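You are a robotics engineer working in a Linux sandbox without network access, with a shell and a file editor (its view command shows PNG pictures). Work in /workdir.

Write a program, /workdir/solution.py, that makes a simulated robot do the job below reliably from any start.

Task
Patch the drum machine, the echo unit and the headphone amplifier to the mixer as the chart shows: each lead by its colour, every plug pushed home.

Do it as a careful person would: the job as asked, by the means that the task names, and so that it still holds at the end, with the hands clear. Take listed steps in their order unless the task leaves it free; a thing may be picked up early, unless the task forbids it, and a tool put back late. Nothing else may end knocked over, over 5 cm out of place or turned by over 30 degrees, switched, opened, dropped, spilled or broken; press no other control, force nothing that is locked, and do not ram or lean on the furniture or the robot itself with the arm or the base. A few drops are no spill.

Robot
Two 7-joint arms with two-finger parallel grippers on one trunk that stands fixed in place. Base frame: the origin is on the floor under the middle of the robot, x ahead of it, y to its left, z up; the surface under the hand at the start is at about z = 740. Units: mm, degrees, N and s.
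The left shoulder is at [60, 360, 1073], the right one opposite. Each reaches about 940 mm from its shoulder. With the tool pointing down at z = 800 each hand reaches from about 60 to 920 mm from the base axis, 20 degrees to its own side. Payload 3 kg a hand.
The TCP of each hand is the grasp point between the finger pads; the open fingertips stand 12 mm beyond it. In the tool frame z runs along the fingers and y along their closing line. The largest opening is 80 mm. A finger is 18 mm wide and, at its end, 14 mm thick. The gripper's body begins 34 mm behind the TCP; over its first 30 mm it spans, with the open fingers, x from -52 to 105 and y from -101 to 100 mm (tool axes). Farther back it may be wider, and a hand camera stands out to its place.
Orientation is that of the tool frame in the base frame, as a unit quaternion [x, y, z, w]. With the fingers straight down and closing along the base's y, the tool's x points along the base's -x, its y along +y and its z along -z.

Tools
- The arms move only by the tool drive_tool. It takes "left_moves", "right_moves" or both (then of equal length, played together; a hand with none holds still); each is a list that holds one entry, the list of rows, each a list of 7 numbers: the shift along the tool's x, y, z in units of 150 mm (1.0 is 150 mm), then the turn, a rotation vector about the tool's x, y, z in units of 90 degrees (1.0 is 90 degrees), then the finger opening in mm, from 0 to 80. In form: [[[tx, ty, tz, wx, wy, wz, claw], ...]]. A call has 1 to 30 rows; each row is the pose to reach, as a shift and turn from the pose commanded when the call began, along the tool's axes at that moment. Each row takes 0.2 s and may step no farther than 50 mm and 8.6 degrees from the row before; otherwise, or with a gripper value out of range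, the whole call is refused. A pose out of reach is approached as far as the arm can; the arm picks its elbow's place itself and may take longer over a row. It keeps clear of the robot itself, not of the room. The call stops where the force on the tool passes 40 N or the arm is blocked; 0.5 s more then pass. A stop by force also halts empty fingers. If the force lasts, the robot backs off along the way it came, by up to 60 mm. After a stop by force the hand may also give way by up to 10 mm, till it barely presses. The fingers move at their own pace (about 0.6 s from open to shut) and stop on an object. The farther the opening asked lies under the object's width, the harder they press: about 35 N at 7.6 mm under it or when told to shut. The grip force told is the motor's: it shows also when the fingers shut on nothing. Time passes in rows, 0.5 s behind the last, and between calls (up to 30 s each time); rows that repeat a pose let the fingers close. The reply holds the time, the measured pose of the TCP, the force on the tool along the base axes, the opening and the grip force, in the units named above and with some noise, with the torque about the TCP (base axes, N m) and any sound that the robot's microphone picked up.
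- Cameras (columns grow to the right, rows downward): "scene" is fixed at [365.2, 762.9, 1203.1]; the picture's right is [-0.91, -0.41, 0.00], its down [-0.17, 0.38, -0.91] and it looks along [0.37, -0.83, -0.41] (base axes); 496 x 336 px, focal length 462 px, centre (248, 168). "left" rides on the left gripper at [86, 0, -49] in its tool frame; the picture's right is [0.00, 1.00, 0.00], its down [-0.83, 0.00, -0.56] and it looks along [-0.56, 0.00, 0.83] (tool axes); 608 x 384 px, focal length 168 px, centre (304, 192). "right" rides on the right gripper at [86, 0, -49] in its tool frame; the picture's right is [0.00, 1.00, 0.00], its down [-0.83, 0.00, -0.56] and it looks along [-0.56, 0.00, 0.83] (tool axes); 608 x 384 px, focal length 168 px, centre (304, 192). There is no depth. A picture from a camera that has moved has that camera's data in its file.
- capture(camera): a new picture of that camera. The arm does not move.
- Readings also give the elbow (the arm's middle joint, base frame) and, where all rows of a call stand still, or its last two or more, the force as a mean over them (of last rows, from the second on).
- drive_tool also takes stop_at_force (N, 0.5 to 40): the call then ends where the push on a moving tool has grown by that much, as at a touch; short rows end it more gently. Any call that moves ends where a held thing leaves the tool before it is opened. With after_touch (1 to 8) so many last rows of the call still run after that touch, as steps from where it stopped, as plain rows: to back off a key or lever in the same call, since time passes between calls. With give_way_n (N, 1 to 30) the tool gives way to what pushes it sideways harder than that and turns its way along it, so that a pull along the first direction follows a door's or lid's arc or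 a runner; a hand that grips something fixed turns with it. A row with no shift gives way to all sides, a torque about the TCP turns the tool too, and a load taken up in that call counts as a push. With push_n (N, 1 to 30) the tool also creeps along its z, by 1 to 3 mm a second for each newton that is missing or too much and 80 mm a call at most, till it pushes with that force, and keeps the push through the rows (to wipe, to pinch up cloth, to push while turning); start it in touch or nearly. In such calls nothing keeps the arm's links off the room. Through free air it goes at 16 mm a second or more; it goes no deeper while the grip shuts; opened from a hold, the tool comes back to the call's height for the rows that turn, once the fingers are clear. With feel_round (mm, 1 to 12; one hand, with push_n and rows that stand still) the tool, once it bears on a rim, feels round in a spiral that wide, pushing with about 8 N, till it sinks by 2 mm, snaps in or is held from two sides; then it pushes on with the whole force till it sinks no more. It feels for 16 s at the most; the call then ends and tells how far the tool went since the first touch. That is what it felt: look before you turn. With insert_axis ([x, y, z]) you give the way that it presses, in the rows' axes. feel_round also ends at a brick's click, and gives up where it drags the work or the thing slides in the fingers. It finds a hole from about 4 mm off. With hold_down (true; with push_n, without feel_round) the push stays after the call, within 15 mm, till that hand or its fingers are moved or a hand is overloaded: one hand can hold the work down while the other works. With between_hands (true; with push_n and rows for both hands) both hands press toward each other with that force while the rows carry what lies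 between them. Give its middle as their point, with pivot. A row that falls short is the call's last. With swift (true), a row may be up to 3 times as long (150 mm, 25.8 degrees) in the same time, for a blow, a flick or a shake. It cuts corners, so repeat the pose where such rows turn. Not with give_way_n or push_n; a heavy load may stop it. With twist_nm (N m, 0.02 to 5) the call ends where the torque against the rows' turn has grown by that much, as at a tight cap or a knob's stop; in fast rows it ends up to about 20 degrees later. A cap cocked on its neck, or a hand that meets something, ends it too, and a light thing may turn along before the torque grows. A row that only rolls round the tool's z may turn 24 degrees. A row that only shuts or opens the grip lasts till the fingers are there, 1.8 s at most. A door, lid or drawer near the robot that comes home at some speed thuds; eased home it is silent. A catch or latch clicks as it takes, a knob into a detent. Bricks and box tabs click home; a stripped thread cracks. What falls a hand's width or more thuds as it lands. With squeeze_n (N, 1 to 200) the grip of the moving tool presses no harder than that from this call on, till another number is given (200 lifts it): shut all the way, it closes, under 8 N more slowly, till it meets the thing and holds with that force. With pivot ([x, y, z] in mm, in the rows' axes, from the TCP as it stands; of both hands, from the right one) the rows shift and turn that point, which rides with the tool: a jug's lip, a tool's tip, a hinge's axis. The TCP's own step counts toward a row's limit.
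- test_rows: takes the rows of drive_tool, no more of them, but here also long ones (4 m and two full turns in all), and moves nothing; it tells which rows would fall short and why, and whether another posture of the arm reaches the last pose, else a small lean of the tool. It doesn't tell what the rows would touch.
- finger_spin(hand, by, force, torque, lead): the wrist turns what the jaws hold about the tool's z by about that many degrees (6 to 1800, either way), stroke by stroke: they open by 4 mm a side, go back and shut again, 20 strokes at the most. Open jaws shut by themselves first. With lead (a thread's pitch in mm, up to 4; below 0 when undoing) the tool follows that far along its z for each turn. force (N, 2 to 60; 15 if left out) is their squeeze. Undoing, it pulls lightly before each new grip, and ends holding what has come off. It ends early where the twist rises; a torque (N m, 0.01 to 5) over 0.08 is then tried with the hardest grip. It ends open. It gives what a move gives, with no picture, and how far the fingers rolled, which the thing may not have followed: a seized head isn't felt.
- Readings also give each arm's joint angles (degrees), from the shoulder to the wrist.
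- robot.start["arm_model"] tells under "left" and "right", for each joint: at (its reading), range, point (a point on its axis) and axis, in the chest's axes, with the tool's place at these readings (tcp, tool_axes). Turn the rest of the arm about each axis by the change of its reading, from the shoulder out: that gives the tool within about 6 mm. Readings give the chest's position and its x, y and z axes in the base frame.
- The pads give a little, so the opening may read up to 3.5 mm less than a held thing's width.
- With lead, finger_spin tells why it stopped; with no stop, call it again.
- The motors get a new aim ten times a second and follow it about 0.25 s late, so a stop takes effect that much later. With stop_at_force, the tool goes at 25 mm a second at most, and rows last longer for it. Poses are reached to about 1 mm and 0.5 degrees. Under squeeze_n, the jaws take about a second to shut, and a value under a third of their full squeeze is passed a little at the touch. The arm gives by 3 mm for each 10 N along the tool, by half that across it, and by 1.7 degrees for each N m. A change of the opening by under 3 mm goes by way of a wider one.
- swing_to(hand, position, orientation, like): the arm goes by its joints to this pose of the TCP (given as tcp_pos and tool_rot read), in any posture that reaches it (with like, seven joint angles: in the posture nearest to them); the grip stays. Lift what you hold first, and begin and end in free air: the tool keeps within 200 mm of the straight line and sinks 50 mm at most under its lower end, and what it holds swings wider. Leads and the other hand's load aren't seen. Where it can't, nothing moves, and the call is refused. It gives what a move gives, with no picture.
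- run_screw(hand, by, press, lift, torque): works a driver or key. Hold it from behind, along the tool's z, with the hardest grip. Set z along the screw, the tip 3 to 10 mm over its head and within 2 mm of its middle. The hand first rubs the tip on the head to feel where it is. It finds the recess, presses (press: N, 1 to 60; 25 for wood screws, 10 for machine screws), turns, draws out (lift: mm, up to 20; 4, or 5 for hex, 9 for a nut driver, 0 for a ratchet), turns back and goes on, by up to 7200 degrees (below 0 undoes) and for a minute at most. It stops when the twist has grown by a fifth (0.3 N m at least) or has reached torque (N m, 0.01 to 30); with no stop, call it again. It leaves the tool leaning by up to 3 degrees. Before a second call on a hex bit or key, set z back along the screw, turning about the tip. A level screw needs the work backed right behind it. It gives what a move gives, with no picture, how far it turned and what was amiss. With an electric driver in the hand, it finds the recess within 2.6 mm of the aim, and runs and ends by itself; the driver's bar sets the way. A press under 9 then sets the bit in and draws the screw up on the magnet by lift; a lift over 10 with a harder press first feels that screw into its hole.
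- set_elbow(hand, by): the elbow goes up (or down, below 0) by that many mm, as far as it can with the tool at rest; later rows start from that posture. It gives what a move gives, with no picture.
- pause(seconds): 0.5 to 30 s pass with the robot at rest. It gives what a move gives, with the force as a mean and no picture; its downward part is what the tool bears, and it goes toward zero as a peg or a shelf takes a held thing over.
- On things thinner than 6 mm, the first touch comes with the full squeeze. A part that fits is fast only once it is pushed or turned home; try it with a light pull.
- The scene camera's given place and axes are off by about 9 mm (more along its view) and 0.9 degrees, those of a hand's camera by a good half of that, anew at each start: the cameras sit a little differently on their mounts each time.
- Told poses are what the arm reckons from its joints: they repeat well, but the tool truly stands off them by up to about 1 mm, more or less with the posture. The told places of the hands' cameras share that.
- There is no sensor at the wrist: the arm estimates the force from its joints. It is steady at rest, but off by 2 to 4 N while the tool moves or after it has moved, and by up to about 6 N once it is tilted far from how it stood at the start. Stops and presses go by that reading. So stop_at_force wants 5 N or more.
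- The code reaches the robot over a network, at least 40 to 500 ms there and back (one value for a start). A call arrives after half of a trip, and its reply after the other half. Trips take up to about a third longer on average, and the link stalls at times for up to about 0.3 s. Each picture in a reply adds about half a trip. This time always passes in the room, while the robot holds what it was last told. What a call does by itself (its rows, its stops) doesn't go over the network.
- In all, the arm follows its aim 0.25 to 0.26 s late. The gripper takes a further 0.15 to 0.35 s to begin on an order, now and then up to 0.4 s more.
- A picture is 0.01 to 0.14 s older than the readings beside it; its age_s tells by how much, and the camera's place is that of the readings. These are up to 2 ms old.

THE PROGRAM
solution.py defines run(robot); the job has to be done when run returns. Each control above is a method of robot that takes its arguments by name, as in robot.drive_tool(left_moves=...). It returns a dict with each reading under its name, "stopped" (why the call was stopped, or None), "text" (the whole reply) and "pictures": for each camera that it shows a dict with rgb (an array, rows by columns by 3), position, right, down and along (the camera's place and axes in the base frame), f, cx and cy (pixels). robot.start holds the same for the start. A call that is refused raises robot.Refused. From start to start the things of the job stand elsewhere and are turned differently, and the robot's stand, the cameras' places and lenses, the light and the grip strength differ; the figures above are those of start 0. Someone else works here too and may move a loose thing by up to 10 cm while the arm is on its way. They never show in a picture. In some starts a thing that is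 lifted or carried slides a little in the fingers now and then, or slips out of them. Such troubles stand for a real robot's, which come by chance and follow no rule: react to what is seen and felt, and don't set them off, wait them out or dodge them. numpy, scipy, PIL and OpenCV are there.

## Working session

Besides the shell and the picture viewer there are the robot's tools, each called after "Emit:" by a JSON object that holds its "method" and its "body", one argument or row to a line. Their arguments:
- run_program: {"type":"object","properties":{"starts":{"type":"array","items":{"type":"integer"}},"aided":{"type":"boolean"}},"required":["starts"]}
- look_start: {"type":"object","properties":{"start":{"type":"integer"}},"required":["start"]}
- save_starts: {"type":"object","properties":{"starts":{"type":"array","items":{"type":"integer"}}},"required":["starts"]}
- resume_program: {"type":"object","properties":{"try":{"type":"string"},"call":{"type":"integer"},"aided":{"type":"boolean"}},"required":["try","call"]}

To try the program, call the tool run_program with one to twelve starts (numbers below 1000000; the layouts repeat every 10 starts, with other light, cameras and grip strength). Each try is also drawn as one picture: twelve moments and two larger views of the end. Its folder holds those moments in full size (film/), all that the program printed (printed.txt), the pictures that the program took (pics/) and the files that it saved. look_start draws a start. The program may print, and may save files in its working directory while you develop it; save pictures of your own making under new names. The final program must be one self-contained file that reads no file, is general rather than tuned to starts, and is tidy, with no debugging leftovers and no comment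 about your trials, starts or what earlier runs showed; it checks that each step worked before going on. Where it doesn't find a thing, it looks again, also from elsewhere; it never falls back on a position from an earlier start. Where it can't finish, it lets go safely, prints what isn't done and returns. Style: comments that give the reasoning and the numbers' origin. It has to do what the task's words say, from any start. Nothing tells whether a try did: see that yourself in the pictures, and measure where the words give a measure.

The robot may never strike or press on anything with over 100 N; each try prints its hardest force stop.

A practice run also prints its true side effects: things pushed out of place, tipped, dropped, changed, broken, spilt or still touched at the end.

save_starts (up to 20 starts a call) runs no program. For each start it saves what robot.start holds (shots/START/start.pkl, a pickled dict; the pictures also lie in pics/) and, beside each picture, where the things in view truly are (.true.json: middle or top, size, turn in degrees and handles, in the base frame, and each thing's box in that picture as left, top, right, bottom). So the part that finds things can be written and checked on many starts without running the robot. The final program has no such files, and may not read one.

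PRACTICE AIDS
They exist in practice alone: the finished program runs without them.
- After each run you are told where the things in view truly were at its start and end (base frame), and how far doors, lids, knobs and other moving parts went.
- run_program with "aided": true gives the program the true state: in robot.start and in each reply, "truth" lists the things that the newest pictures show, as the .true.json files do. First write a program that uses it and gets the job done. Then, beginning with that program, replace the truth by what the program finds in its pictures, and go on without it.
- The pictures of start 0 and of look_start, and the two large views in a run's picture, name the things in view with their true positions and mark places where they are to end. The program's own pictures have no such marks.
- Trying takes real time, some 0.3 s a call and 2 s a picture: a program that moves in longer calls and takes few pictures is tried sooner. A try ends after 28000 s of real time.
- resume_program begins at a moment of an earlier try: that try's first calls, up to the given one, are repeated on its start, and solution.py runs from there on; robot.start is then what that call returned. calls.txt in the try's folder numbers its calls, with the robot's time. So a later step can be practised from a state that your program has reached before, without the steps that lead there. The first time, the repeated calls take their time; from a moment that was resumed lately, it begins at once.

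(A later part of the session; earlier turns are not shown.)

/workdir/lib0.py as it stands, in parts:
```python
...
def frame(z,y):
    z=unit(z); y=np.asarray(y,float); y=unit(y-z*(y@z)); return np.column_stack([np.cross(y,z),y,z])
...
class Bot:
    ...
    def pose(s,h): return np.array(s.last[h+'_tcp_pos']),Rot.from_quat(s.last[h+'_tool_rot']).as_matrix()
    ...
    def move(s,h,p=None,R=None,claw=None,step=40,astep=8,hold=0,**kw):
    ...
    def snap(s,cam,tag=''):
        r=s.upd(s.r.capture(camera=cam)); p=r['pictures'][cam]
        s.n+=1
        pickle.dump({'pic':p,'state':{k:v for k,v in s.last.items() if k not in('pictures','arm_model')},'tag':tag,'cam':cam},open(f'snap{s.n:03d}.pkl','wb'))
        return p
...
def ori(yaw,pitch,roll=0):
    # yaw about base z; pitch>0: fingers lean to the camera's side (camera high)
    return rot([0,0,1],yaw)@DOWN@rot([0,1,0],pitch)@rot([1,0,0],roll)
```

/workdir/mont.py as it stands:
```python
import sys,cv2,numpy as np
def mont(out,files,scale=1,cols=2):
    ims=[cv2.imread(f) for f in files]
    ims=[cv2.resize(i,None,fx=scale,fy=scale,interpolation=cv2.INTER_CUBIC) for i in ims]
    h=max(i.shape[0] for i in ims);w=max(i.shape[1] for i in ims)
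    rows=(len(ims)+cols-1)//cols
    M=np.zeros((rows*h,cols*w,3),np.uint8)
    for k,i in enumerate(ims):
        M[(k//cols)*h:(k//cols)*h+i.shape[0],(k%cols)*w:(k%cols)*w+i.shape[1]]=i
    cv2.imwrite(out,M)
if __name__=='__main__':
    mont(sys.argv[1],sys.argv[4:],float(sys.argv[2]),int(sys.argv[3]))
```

View /workdir/v/a.png

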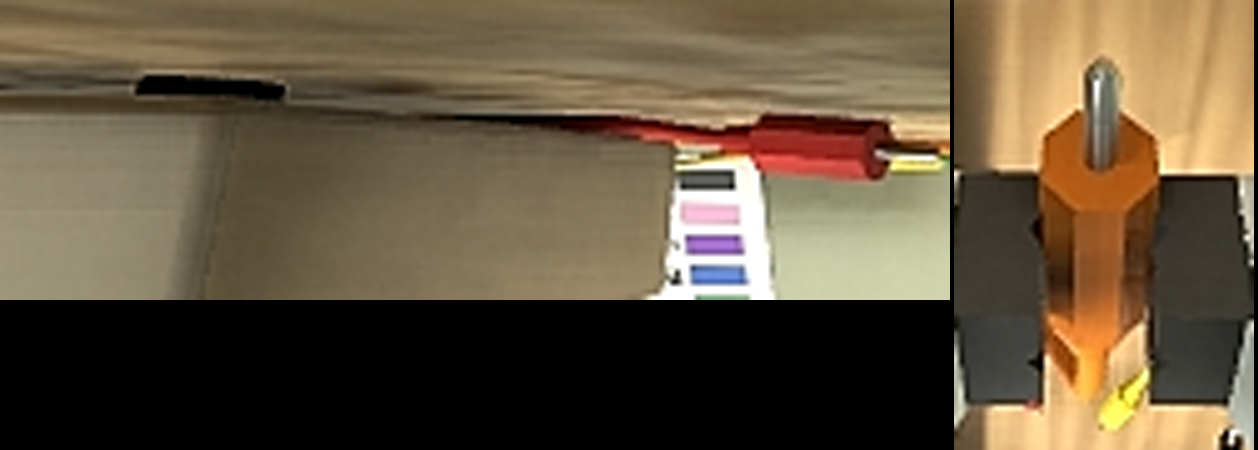

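```bash
cd /workdir; cat lib0.py > solution.py; cat >> solution.py <<'E'
def tr(b,col,h='left'):
    p,R=b.pose(h)
    return [(t['centre'],t.get('tilt'),R.T@(t['centre']-p)) for t in b.last.get('truth',[]) if t['name'].startswith(col+' jack')]
def F(b,s): print(s,b.last['left_ft_force'],b.last['right_ft_force'],b.last['left_grip_width'],b.last['right_grip_width'],b.last['left_joint angles'],b.last['right_joint angles'])
def run(robot):
    b=Bot(robot)
    print(robot.test_rows(left_moves=[[[-3.,0,1.5,0,0,0,80]]]))
    R=ori(-90,0)
    b.move('left',[803,339,800],R,claw=30)
    b.move('left',[803,339,753],R,step=10,hold=1)
    r=b.move('left',claw=0,hold=3); print('grip',r['left_grip_width'],r['left_gripper_force'])
    b.move('left',[790,330,900],R); b.snap('left'); print(tr(b,'orange'))
    b.move('left',[720,250,1000],ori(0,0))
    # truth centre C of the 50 mm plug; in the tool frame at (0,0,7)
    C=np.array([660,60,1000.]); yaw=60; dip=15
    R90=ori(yaw,-dip); a=R90[:,0]; yB=R90[:,1]
    b.move('left',C-R90@[0,0,7],R90); b.snap('left'); print(tr(b,'orange')); F(b,'shown')
    RA=frame(-a,-yB if np.cross(-yB,-a)[2]<0 else yB); print('RA',RA)
    RA=frame(-a,yB); 
    if RA[2,0]>0: RA=frame(-a,-yB)     # camera below
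    tipp=C+a*25
    b.move('right',[520,-200,1000],ori(30,0),claw=24)
    b.move('right',tipp+a*50,RA); b.snap('right'); F(b,'A ready')
    b.move('right',tipp+a*1,RA,step=15,hold=1); b.snap('right'); b.snap('left'); F(b,'A there')
    b.move('right',claw=0,hold=3); F(b,'A shut')
    b.move('left',claw=22,hold=2); F(b,'B open'); b.snap('left'); print(tr(b,'orange','right'))
    R30=ori(yaw,60-dip); G=C-a*3
    b.move('left',G-R30@[0,0,3],R30,hold=1); F(b,'B turned'); b.snap('left'); print(tr(b,'orange','right'))
    b.move('left',claw=0,hold=3); F(b,'B shut')
    b.move('right',claw=24,hold=2); F(b,'A open'); b.snap('left'); print(tr(b,'orange'));b.snap('right');b.snap('scene')
    b.move('right',tipp+a*80,RA)
    b.move('right',[520,-300,1000],ori(30,0))
    R=ori(0,-30)
    b.move('left',[740,330,1020],R); b.snap('left'); b.snap('scene');print(tr(b,'orange'))
    b.move('left',[720,260,920],R); b.snap('scene');print(tr(b,'orange'))
    J=np.array([701.7,116.7,785.9])
    b.move('left',J+[0,0,50]-R@[0,0,3],R,hold=1); b.snap('left'); b.snap('scene');print(tr(b,'orange'))
    b.move('left',J+[0,0,32]-R@[0,0,3],R,hold=1); b.snap('left'); print(tr(b,'orange'))
    for z in range(30,8,-2):
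        r=b.move('left',J+[0,0,z]-R@[0,0,3],R,hold=2); print(z,b.pose('left')[0]+R@[0,0,3]-J,r['left_ft_force'],r['text'].split('\n')[-1][:80])
        if r['left_ft_force'][2]>20: break
    b.snap('left'); print(tr(b,'orange'))
    b.move('left',claw=24,hold=2)
    b.move('left',b.pose('left')[0]-R[:,2]*120,R);b.snap('left'); b.snap('scene');print(tr(b,'orange'))
E
```

```text
(no output)
```

Emit:
{"method": "run_program", "body": {
  "starts": [0],
  "aided": true
}}

```text
start 0: the program ran to its end; ended at 60 s after 53 calls; force stops 0; side effects: none; picture: runs/007_start0/film.png
truly, at the start (base frame, mm): red patch lead middle [716.0, 115.0, 743.0]; red jack plug middle [669.0, 277.0, 747.0], turned 109.0 degrees; red jack plug middle [763.0, -48.0, 746.0], turned -1.0 degrees; orange patch lead middle [800.0, 170.0, 743.0]; orange jack plug middle [803.0, 339.0, 746.0], turned 178.0 degrees; orange jack plug middle [797.0, 1.0, 746.0], turned 0.0 degrees; yellow patch lead middle [871.0, 90.0, 745.0]; yellow jack plug middle [928.0, 249.0, 746.0], turned 165.0 degrees; yellow jack plug middle [811.0, -69.0, 746.0], turned -19.0 degrees; green patch lead middle [870.0, 127.0, 743.0]; green jack plug middle [871.0, 293.0, 746.0], turned -21.0 degrees; green jack plug middle [860.0, -39.0, 746.0], turned -47.0 degrees; blue patch lead middle [767.0, -347.0, 744.0]; blue jack plug middle [749.0, -179.0, 746.0], turned -178.0 degrees; blue jack plug middle [783.0, -515.0, 746.0], turned -6.0 degrees; purple patch lead middle [766.0, -368.0, 743.0]
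truly, at the end (base frame, mm): red patch lead middle [716.0, 115.0, 743.0]; red jack plug middle [669.0, 277.0, 747.0], turned 110.0 degrees; red jack plug middle [763.0, -48.0, 746.0], turned 3.0 degrees; orange patch lead middle [779.0, 166.0, 790.0]; orange jack plug middle [703.0, 116.0, 797.0], turned 1.0 degrees; orange jack plug middle [795.0, 304.0, 746.0], turned 16.0 degrees; yellow patch lead middle [871.0, 90.0, 745.0]; yellow jack plug middle [928.0, 249.0, 746.0], turned 165.0 degrees; yellow jack plug middle [811.0, -69.0, 746.0], turned -19.0 degrees; green patch lead middle [870.0, 127.0, 743.0]; green jack plug middle [871.0, 293.0, 746.0], turned -21.0 degrees; green jack plug middle [860.0, -39.0, 746.0], turned -47.0 degrees; blue patch lead middle [767.0, -347.0, 744.0]; blue jack plug middle [749.0, -179.0, 746.0], turned -178.0 degrees; blue jack plug middle [783.0, -515.0, 746.0], turned -6.0 degrees; purple patch lead middle [766.0, -368.0, 743.0]
0, 106.0, 759.0], 43, array([259.48, -91.99,  67.05]))]
B shut [1.3, 1.5, 0.7] [-0.2, 0.3, 5.3] 11.4 2.4 [7.6, 32.7, 9.5, 87.0, 39.5, 77.0, 61.2] [20.1, 30.7, 6.0, 117.4, 144.8, 76.8, -164.3]
A open [2.6, 0.7, 0.7] [-0.8, 1.6, 5.8] 11.4 24.3 [7.6, 32.8, 9.5, 87.0, 39.5, 77.0, 61.2] [20.0, 30.8, 5.9, 117.3, 144.1, 76.9, -163.9]
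[([660.0, 59.0, 999.0], 75, array([1.52, 0.22, 6.48])), ([794.0, 106.0, 759.0], 42, array([-244.53,  -91.78,  100.09]))]
[([742.0, 330.0, 1014.0], 0, array([0.62, 0.51, 6.46])), ([786.0, 324.0, 779.0], 3, array([ 80.55,  -4.94, 231.8 ]))]
[([723.0, 261.0, 915.0], 0, array([-0.53, -0.67,  6.08])), ([804.0, 309.0, 749.0], 71, array([ 12.42,  48.12, 190.13]))]
[([703.0, 116.0, 832.0], 1, array([ 0.52, -0.63,  5.7 ])), ([797.0, 303.0, 746.0], 90, array([-36.84, 185.99, 128.08]))]
[([703.0, 116.0, 816.0], 0, array([ 0.19, -0.79,  5.9 ])), ([795.0, 303.0, 746.0], 90, array([-44.34, 186.39, 112.26]))]
30 [ 0.  -0.2 29.5] [-1.7, -0.2, 3.1] chest axes: [[1.0, 0.0, 0.0], [0.0, 1.0, 0.0], [0.0, 0.0, 1.0]]
28 [ 0.  -0.2 28.4] [-1.7, -0.5, 1.9] chest axes: [[1.0, 0.0, 0.0], [0.0, 1.0, 0.0], [0.0, 0.0, 1.0]]
26 [-0.8  0.3 26. ] [-0.8, -0.3, 3.2] chest axes: [[1.0, 0.0, 0.0], [0.0, 1.0, 0.0], [0.0, 0.0, 1.0]]
24 [ 0.  -0.6 24.2] [-3.8, -0.5, 3.3] chest axes: [[1.0, 0.0, 0.0001], [0.0, 1.0, 0.0], [-0.0001, 0.0, 1.0]]
22 [ 0.  -0.3 23.3] [-3.7, -2.5, 5.4] chest axes: [[1.0, 0.0, 0.0001], [0.0, 1.0, 0.0], [-0.0001, 0.0, 1.0]]
20 [ 0.  -0.5 20.1] [-4.4, -3.9, 5.5] chest axes: [[1.0, 0.0, 0.0001], [0.0, 1.0, 0.0001], [-0.0001, -0.0001, 1.0]]
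18 [ 0.2 -0.3 19. ] [-4.2, -2.5, 7.1] chest axes: [[1.0, 0.0, 0.0001], [0.0, 1.0, 0.0], [-0.0001, 0.0, 1.0]]
16 [ 0.  -0.4 17.9] [-5.0, -3.6, 10.4] chest axes: [[1.0, 0.0, 0.0002], [0.0, 1.0, 0.0001], [-0.0002, -0.0001, 1.0]]
14 [ 0.1 -0.3 14. ] [-4.7, -2.6, 10.4] heard: snap
12 [-0.1 -0.2 12.8] [-4.8, -2.3, 12.8] chest axes: [[1.0, 0.0, 0.0003], [0.0, 1.0, 0.0001], [-0.0003, -0.0001, 1.0]]
move left [700.2 116.7 798.5] stopped None err 3.010240261647456 [700.1 116.5 801.5]
10 [-0.1 -0.2 13. ] [-4.4, -3.8, 15.8] chest axes: [[1.0, 0.0, 0.0004], [0.0, 1.0, 0.0001], [-0.0004, -0.0001, 1.0]]
[([703.0, 116.0, 796.0], 0, array([ 0.27, -0.5 ,  6.21])), ([794.0, 303.0, 746.0], 90, array([-53.48, 186.35,  95.36]))]
move left [640.   116.5  904.82] stopped None err 8.214626413642124 [641.2 118.7 897. ]
[([703.0, 116.0, 797.0], 0, array([ -4.23,  -2.92, 117.47])), ([795.0, 304.0, 746.0], 90, array([-58.84, 184.93, 207.68]))]
```

```bash
cd /workdir; R=$(ls -d runs/*|tail -1); P=$R/pics; cut -c1-330 $R/printed.txt | head -22; python3 mont.py v/a.png 0.8 4 $(ls $P/*.png | tail -n +5)
```

```text
{'stopped': None, 'text': 'left hand would fall short: row 1 (row 1: the arm is stretched; short by 211.0 mm and 0.0 degrees; no clear posture reaches the last pose from here)', 'left hand would fall short': 'row 1 (row 1: the arm is stretched; short by 211.0 mm and 0.0 degrees; no clear posture reaches the last pose from here)'
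grip 10.8 35.0
[([790.0, 329.0, 893.0], 90, array([-0.74,  0.5 ,  6.8 ])), ([796.0, 33.0, 748.0], 79, array([-297.59,    4.82,  150.12]))]
[([661.0, 58.0, 999.0], 75, array([ 1.92, -0.37,  7.46])), ([793.0, 105.0, 759.0], 42, array([-37.88, -90.2 , 267.42]))]
shown [0.4, -1.5, 1.2] [-2.8, -2.0, -1.1] 10.8 80.1 [35.2, 25.0, -5.7, 94.5, -14.8, 61.2, 97.0] [4.4, 6.9, 1.3, 117.0, -0.2, 56.1, 5.8]
RA [[ 0.13 -0.87  0.48]
 [ 0.22  0.5   0.84]
 [-0.97 -0.    0.26]]
A ready [-0.5, -1.6, 0.1] [0.2, 1.0, 7.4] 10.8 24.3 [35.2, 25.0, -5.7, 94.4, -14.7, 61.5, 97.4] [17.8, 27.6, 4.7, 125.5, 142.6, 82.1, -165.2]
A there [0.0, -1.1, 0.2] [-0.1, 0.5, 6.2] 10.8 24.3 [35.2, 25.0, -5.7, 94.4, -14.7, 61.5, 97.4] [20.1, 30.7, 6.0, 117.4, 144.7, 76.8, -164.3]
A shut [-1.9, 0.2, 0.6] [2.6, 0.4, 5.5] 10.8 2.4 [35.2, 25.0, -5.7, 94.5, -14.7, 61.5, 97.3] [20.1, 30.7, 6.0, 117.4, 144.7, 76.8, -164.3]
B open [0.3, -0.8, 0.7] [0.1, 0.7, 6.6] 21.9 2.4 [35.2, 25.0, -5.7, 94.4, -14.7, 61.6, 97.3] [20.1, 30.7, 6.0, 117.4, 144.7, 76.8, -164.3]
[([660.0, 59.0, 999.0], 75, array([ 0.11, -0.28, 25.26])), ([793.0, 106.0, 759.0], 43, array([259.63, -91.89,  67.19]))]
B turned [2.3, 1.1, 0.9] [-1.0, 0.7, 7.1] 21.9 2.4 [7.6, 32.7, 9.5, 87.0, 39.5, 77.0, 61.2] [20.1, 30.7, 6.0, 117.4, 144.7, 76.8, -164.3]
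[([660.0, 59.0, 999.0], 75, array([-0.03, -0.38, 25.12])), ([793.0, 106.0, 759.0], 43, array([259.48, -91.99,  67.05]))]
B shut [1.3, 1.5, 0.7] [-0.2, 0.3, 5.3] 11.4 2.4 [7.6, 32.7, 9.5, 87.0, 39.5, 77.0, 61.2] [20.1, 30.7, 6.0, 117.4, 144.8, 76.8, -164.3]
A open [2.6, 0.7, 0.7] [-0.8, 1.6, 5.8] 11.4 24.3 [7.6, 32.8, 9.5, 87.0, 39.5, 77.0, 61.2] [20.0, 30.8, 5.9, 117.3, 144.1, 76.9, -163.9]
[([660.0, 59.0, 999.0], 75, array([1.52, 0.22, 6.48])), ([794.0, 106.0, 759.0], 42, array([-244.53,  -91.78,  100.09]))]
[([742.0, 330.0, 1014.0], 0, array([0.62, 0.51, 6.46])), ([786.0, 324.0, 779.0], 3, array([ 80.55,  -4.94, 231.8 ]))]
[([723.0, 261.0, 915.0], 0, array([-0.53, -0.67,  6.08])), ([804.0, 309.0, 749.0], 71, array([ 12.42,  48.12, 190.13]))]
[([703.0, 116.0, 832.0], 1, array([ 0.52, -0.63,  5.7 ])), ([797.0, 303.0, 746.0], 90, array([-36.84, 185.99, 128.08]))]
[([703.0, 116.0, 816.0], 0, array([ 0.19, -0.79,  5.9 ])), ([795.0, 303.0, 746.0], 90, array([-44.34, 186.39, 112.26]))]
```

View /workdir/v/a.png

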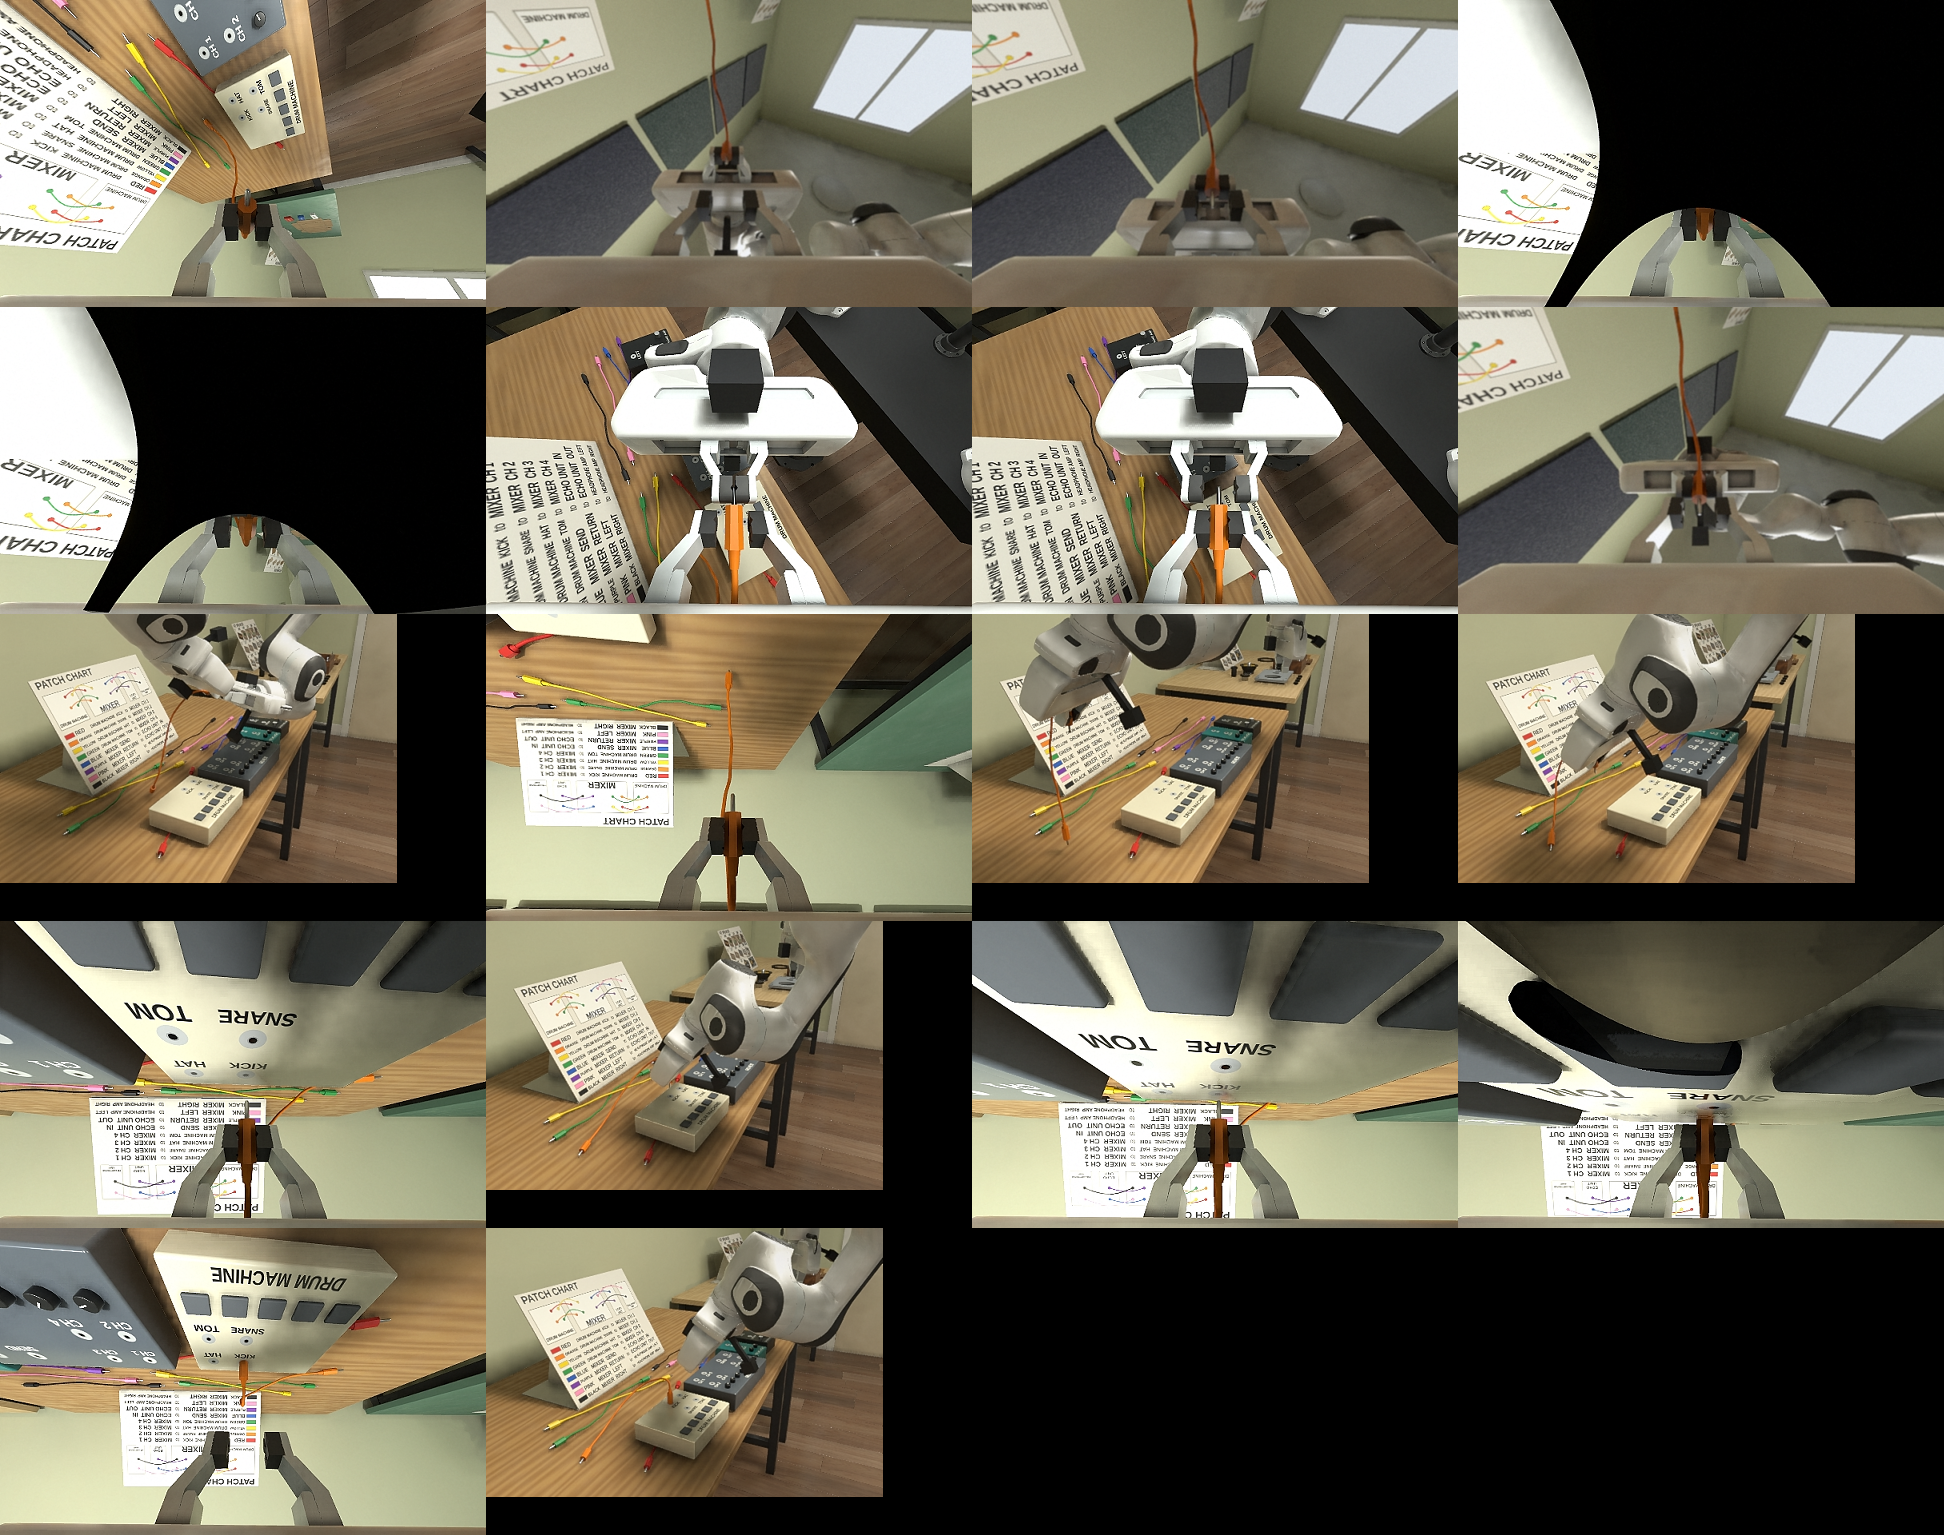

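```bash
cd /workdir
cat lib0.py > solution.py; cat >> solution.py <<'E'
def tr(b,col):
    return [(t['centre'],t.get('tilt')) for t in b.last.get('truth',[]) if t['name'].startswith(col+' jack')]
def run(robot):
    b=Bot(robot)
    b.move('right',[640,-60,900],ori(0,0))
    R=ori(-90+15,0)
    b.move('left',[669,277,790],R,claw=30); b.move('left',[669,277,753.5],R,step=10,hold=1)
    r=b.move('left',claw=0,hold=3)
    for p in [(675,280,765),(685,278,780),(700,270,800),(715,262,815),(730,255,830),(745,245,845),(760,235,860),(775,225,875),(790,215,890)]:
        r=b.move('left',p,R,step=5,hold=2); print(b.pose('left')[0],r['left_ft_force'],r['text'].split('\n')[-1][:20])
        b.snap('left'); print(tr(b,'red'))
    b.snap('scene')
E
```

```text
(no output)
```

Emit:
{"method": "run_program", "body": {
  "starts": [0],
  "aided": true
}}

```text
start 0: the program ran to its end; ended at 26 s after 23 calls; force stops 0; side effects: mix red lead a is still touched; picture: runs/008_start0/film.png
truly, at the start (base frame, mm): red patch lead middle [716.0, 115.0, 743.0]; red jack plug middle [669.0, 277.0, 747.0], turned 109.0 degrees; red jack plug middle [763.0, -48.0, 746.0], turned -1.0 degrees; orange patch lead middle [800.0, 170.0, 743.0]; orange jack plug middle [803.0, 339.0, 746.0], turned 178.0 degrees; orange jack plug middle [797.0, 1.0, 746.0], turned 0.0 degrees; yellow patch lead middle [871.0, 90.0, 745.0]; yellow jack plug middle [928.0, 249.0, 746.0], turned 165.0 degrees; yellow jack plug middle [811.0, -69.0, 746.0], turned -19.0 degrees; green patch lead middle [870.0, 127.0, 743.0]; green jack plug middle [871.0, 293.0, 746.0], turned -21.0 degrees; green jack plug middle [860.0, -39.0, 746.0], turned -47.0 degrees; blue patch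 lead middle [767.0, -347.0, 744.0]; blue jack plug middle [749.0, -179.0, 746.0], turned -178.0 degrees; blue jack plug middle [783.0, -515.0, 746.0], turned -6.0 degrees; purple patch lead middle [766.0, -368.0, 743.0]
truly, at the end (base frame, mm): red patch lead middle [758.0, 149.0, 779.0]; red jack plug middle [790.0, 214.0, 884.0], turned 104.0 degrees; red jack plug middle [742.0, 18.0, 747.0], turned 17.0 degrees; orange patch lead middle [800.0, 170.0, 743.0]; orange jack plug middle [803.0, 339.0, 746.0], turned 178.0 degrees; orange jack plug middle [797.0, 1.0, 746.0], turned 0.0 degrees; yellow patch lead middle [871.0, 90.0, 745.0]; yellow jack plug middle [928.0, 249.0, 746.0], turned 165.0 degrees; yellow jack plug middle [811.0, -69.0, 746.0], turned -19.0 degrees; green patch lead middle [870.0, 127.0, 743.0]; green jack plug middle [871.0, 293.0, 746.0], turned -21.0 degrees; green jack plug middle [860.0, -39.0, 746.0], turned -47.0 degrees; blue patch lead middle [767.0, -347.0, 744.0]; blue jack plug middle [749.0, -179.0, 746.0], turned -178.0 degrees; blue jack plug middle [783.0, -515.0, 746.0], turned -6.0 degrees; purple patch lead middle [766.0, -368.0, 743.0]
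[674.8 279.1 764.3] [-2.0, -2.9, -2.0] chest axes: [[1.0, 0
[([675.0, 278.0, 758.0], 93), ([762.0, -47.0, 746.0], 90)]
[685.  278.6 779.6] [-2.5, -2.6, -2.1] chest axes: [[1.0, 0
[([685.0, 278.0, 773.0], 93), ([760.0, -41.0, 746.0], 90)]
[700.4 270.5 801.1] [-1.2, -2.2, -2.9] chest axes: [[1.0, 0
[([701.0, 270.0, 794.0], 93), ([758.0, -34.0, 746.0], 90)]
[714.7 261.8 815.2] [-2.2, -2.3, -3.6] chest axes: [[1.0, 0
[([715.0, 261.0, 808.0], 93), ([756.0, -30.0, 746.0], 90)]
[729.6 255.6 830.4] [-2.5, -2.3, -2.5] chest axes: [[1.0, 0
[([730.0, 255.0, 824.0], 93), ([753.0, -25.0, 746.0], 90)]
[745.3 244.9 845. ] [-1.7, -1.2, -3.3] chest axes: [[1.0, 0
[([746.0, 244.0, 838.0], 93), ([750.0, -21.0, 746.0], 90)]
[759.6 234.4 859.6] [-1.1, 0.1, -3.9] chest axes: [[1.0, 0
[([760.0, 234.0, 853.0], 93), ([745.0, -13.0, 746.0], 90)]
[775.8 225.7 875.1] [-1.7, -0.7, -2.5] chest axes: [[1.0, 0
[([776.0, 225.0, 869.0], 93), ([742.0, 1.0, 746.0], 90)]
[789.7 215.2 890. ] [-2.0, -1.1, -3.5] chest axes: [[1.0, 0
[([790.0, 214.0, 884.0], 93), ([742.0, 18.0, 747.0], 93)]
```

```bash
cd /workdir; R=$(ls -d runs/*|tail -1); P=$R/pics; python3 mont.py v/a.png 0.8 4 $(ls $P/*.png | tail -n +4)
```

```text
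(no output)
```

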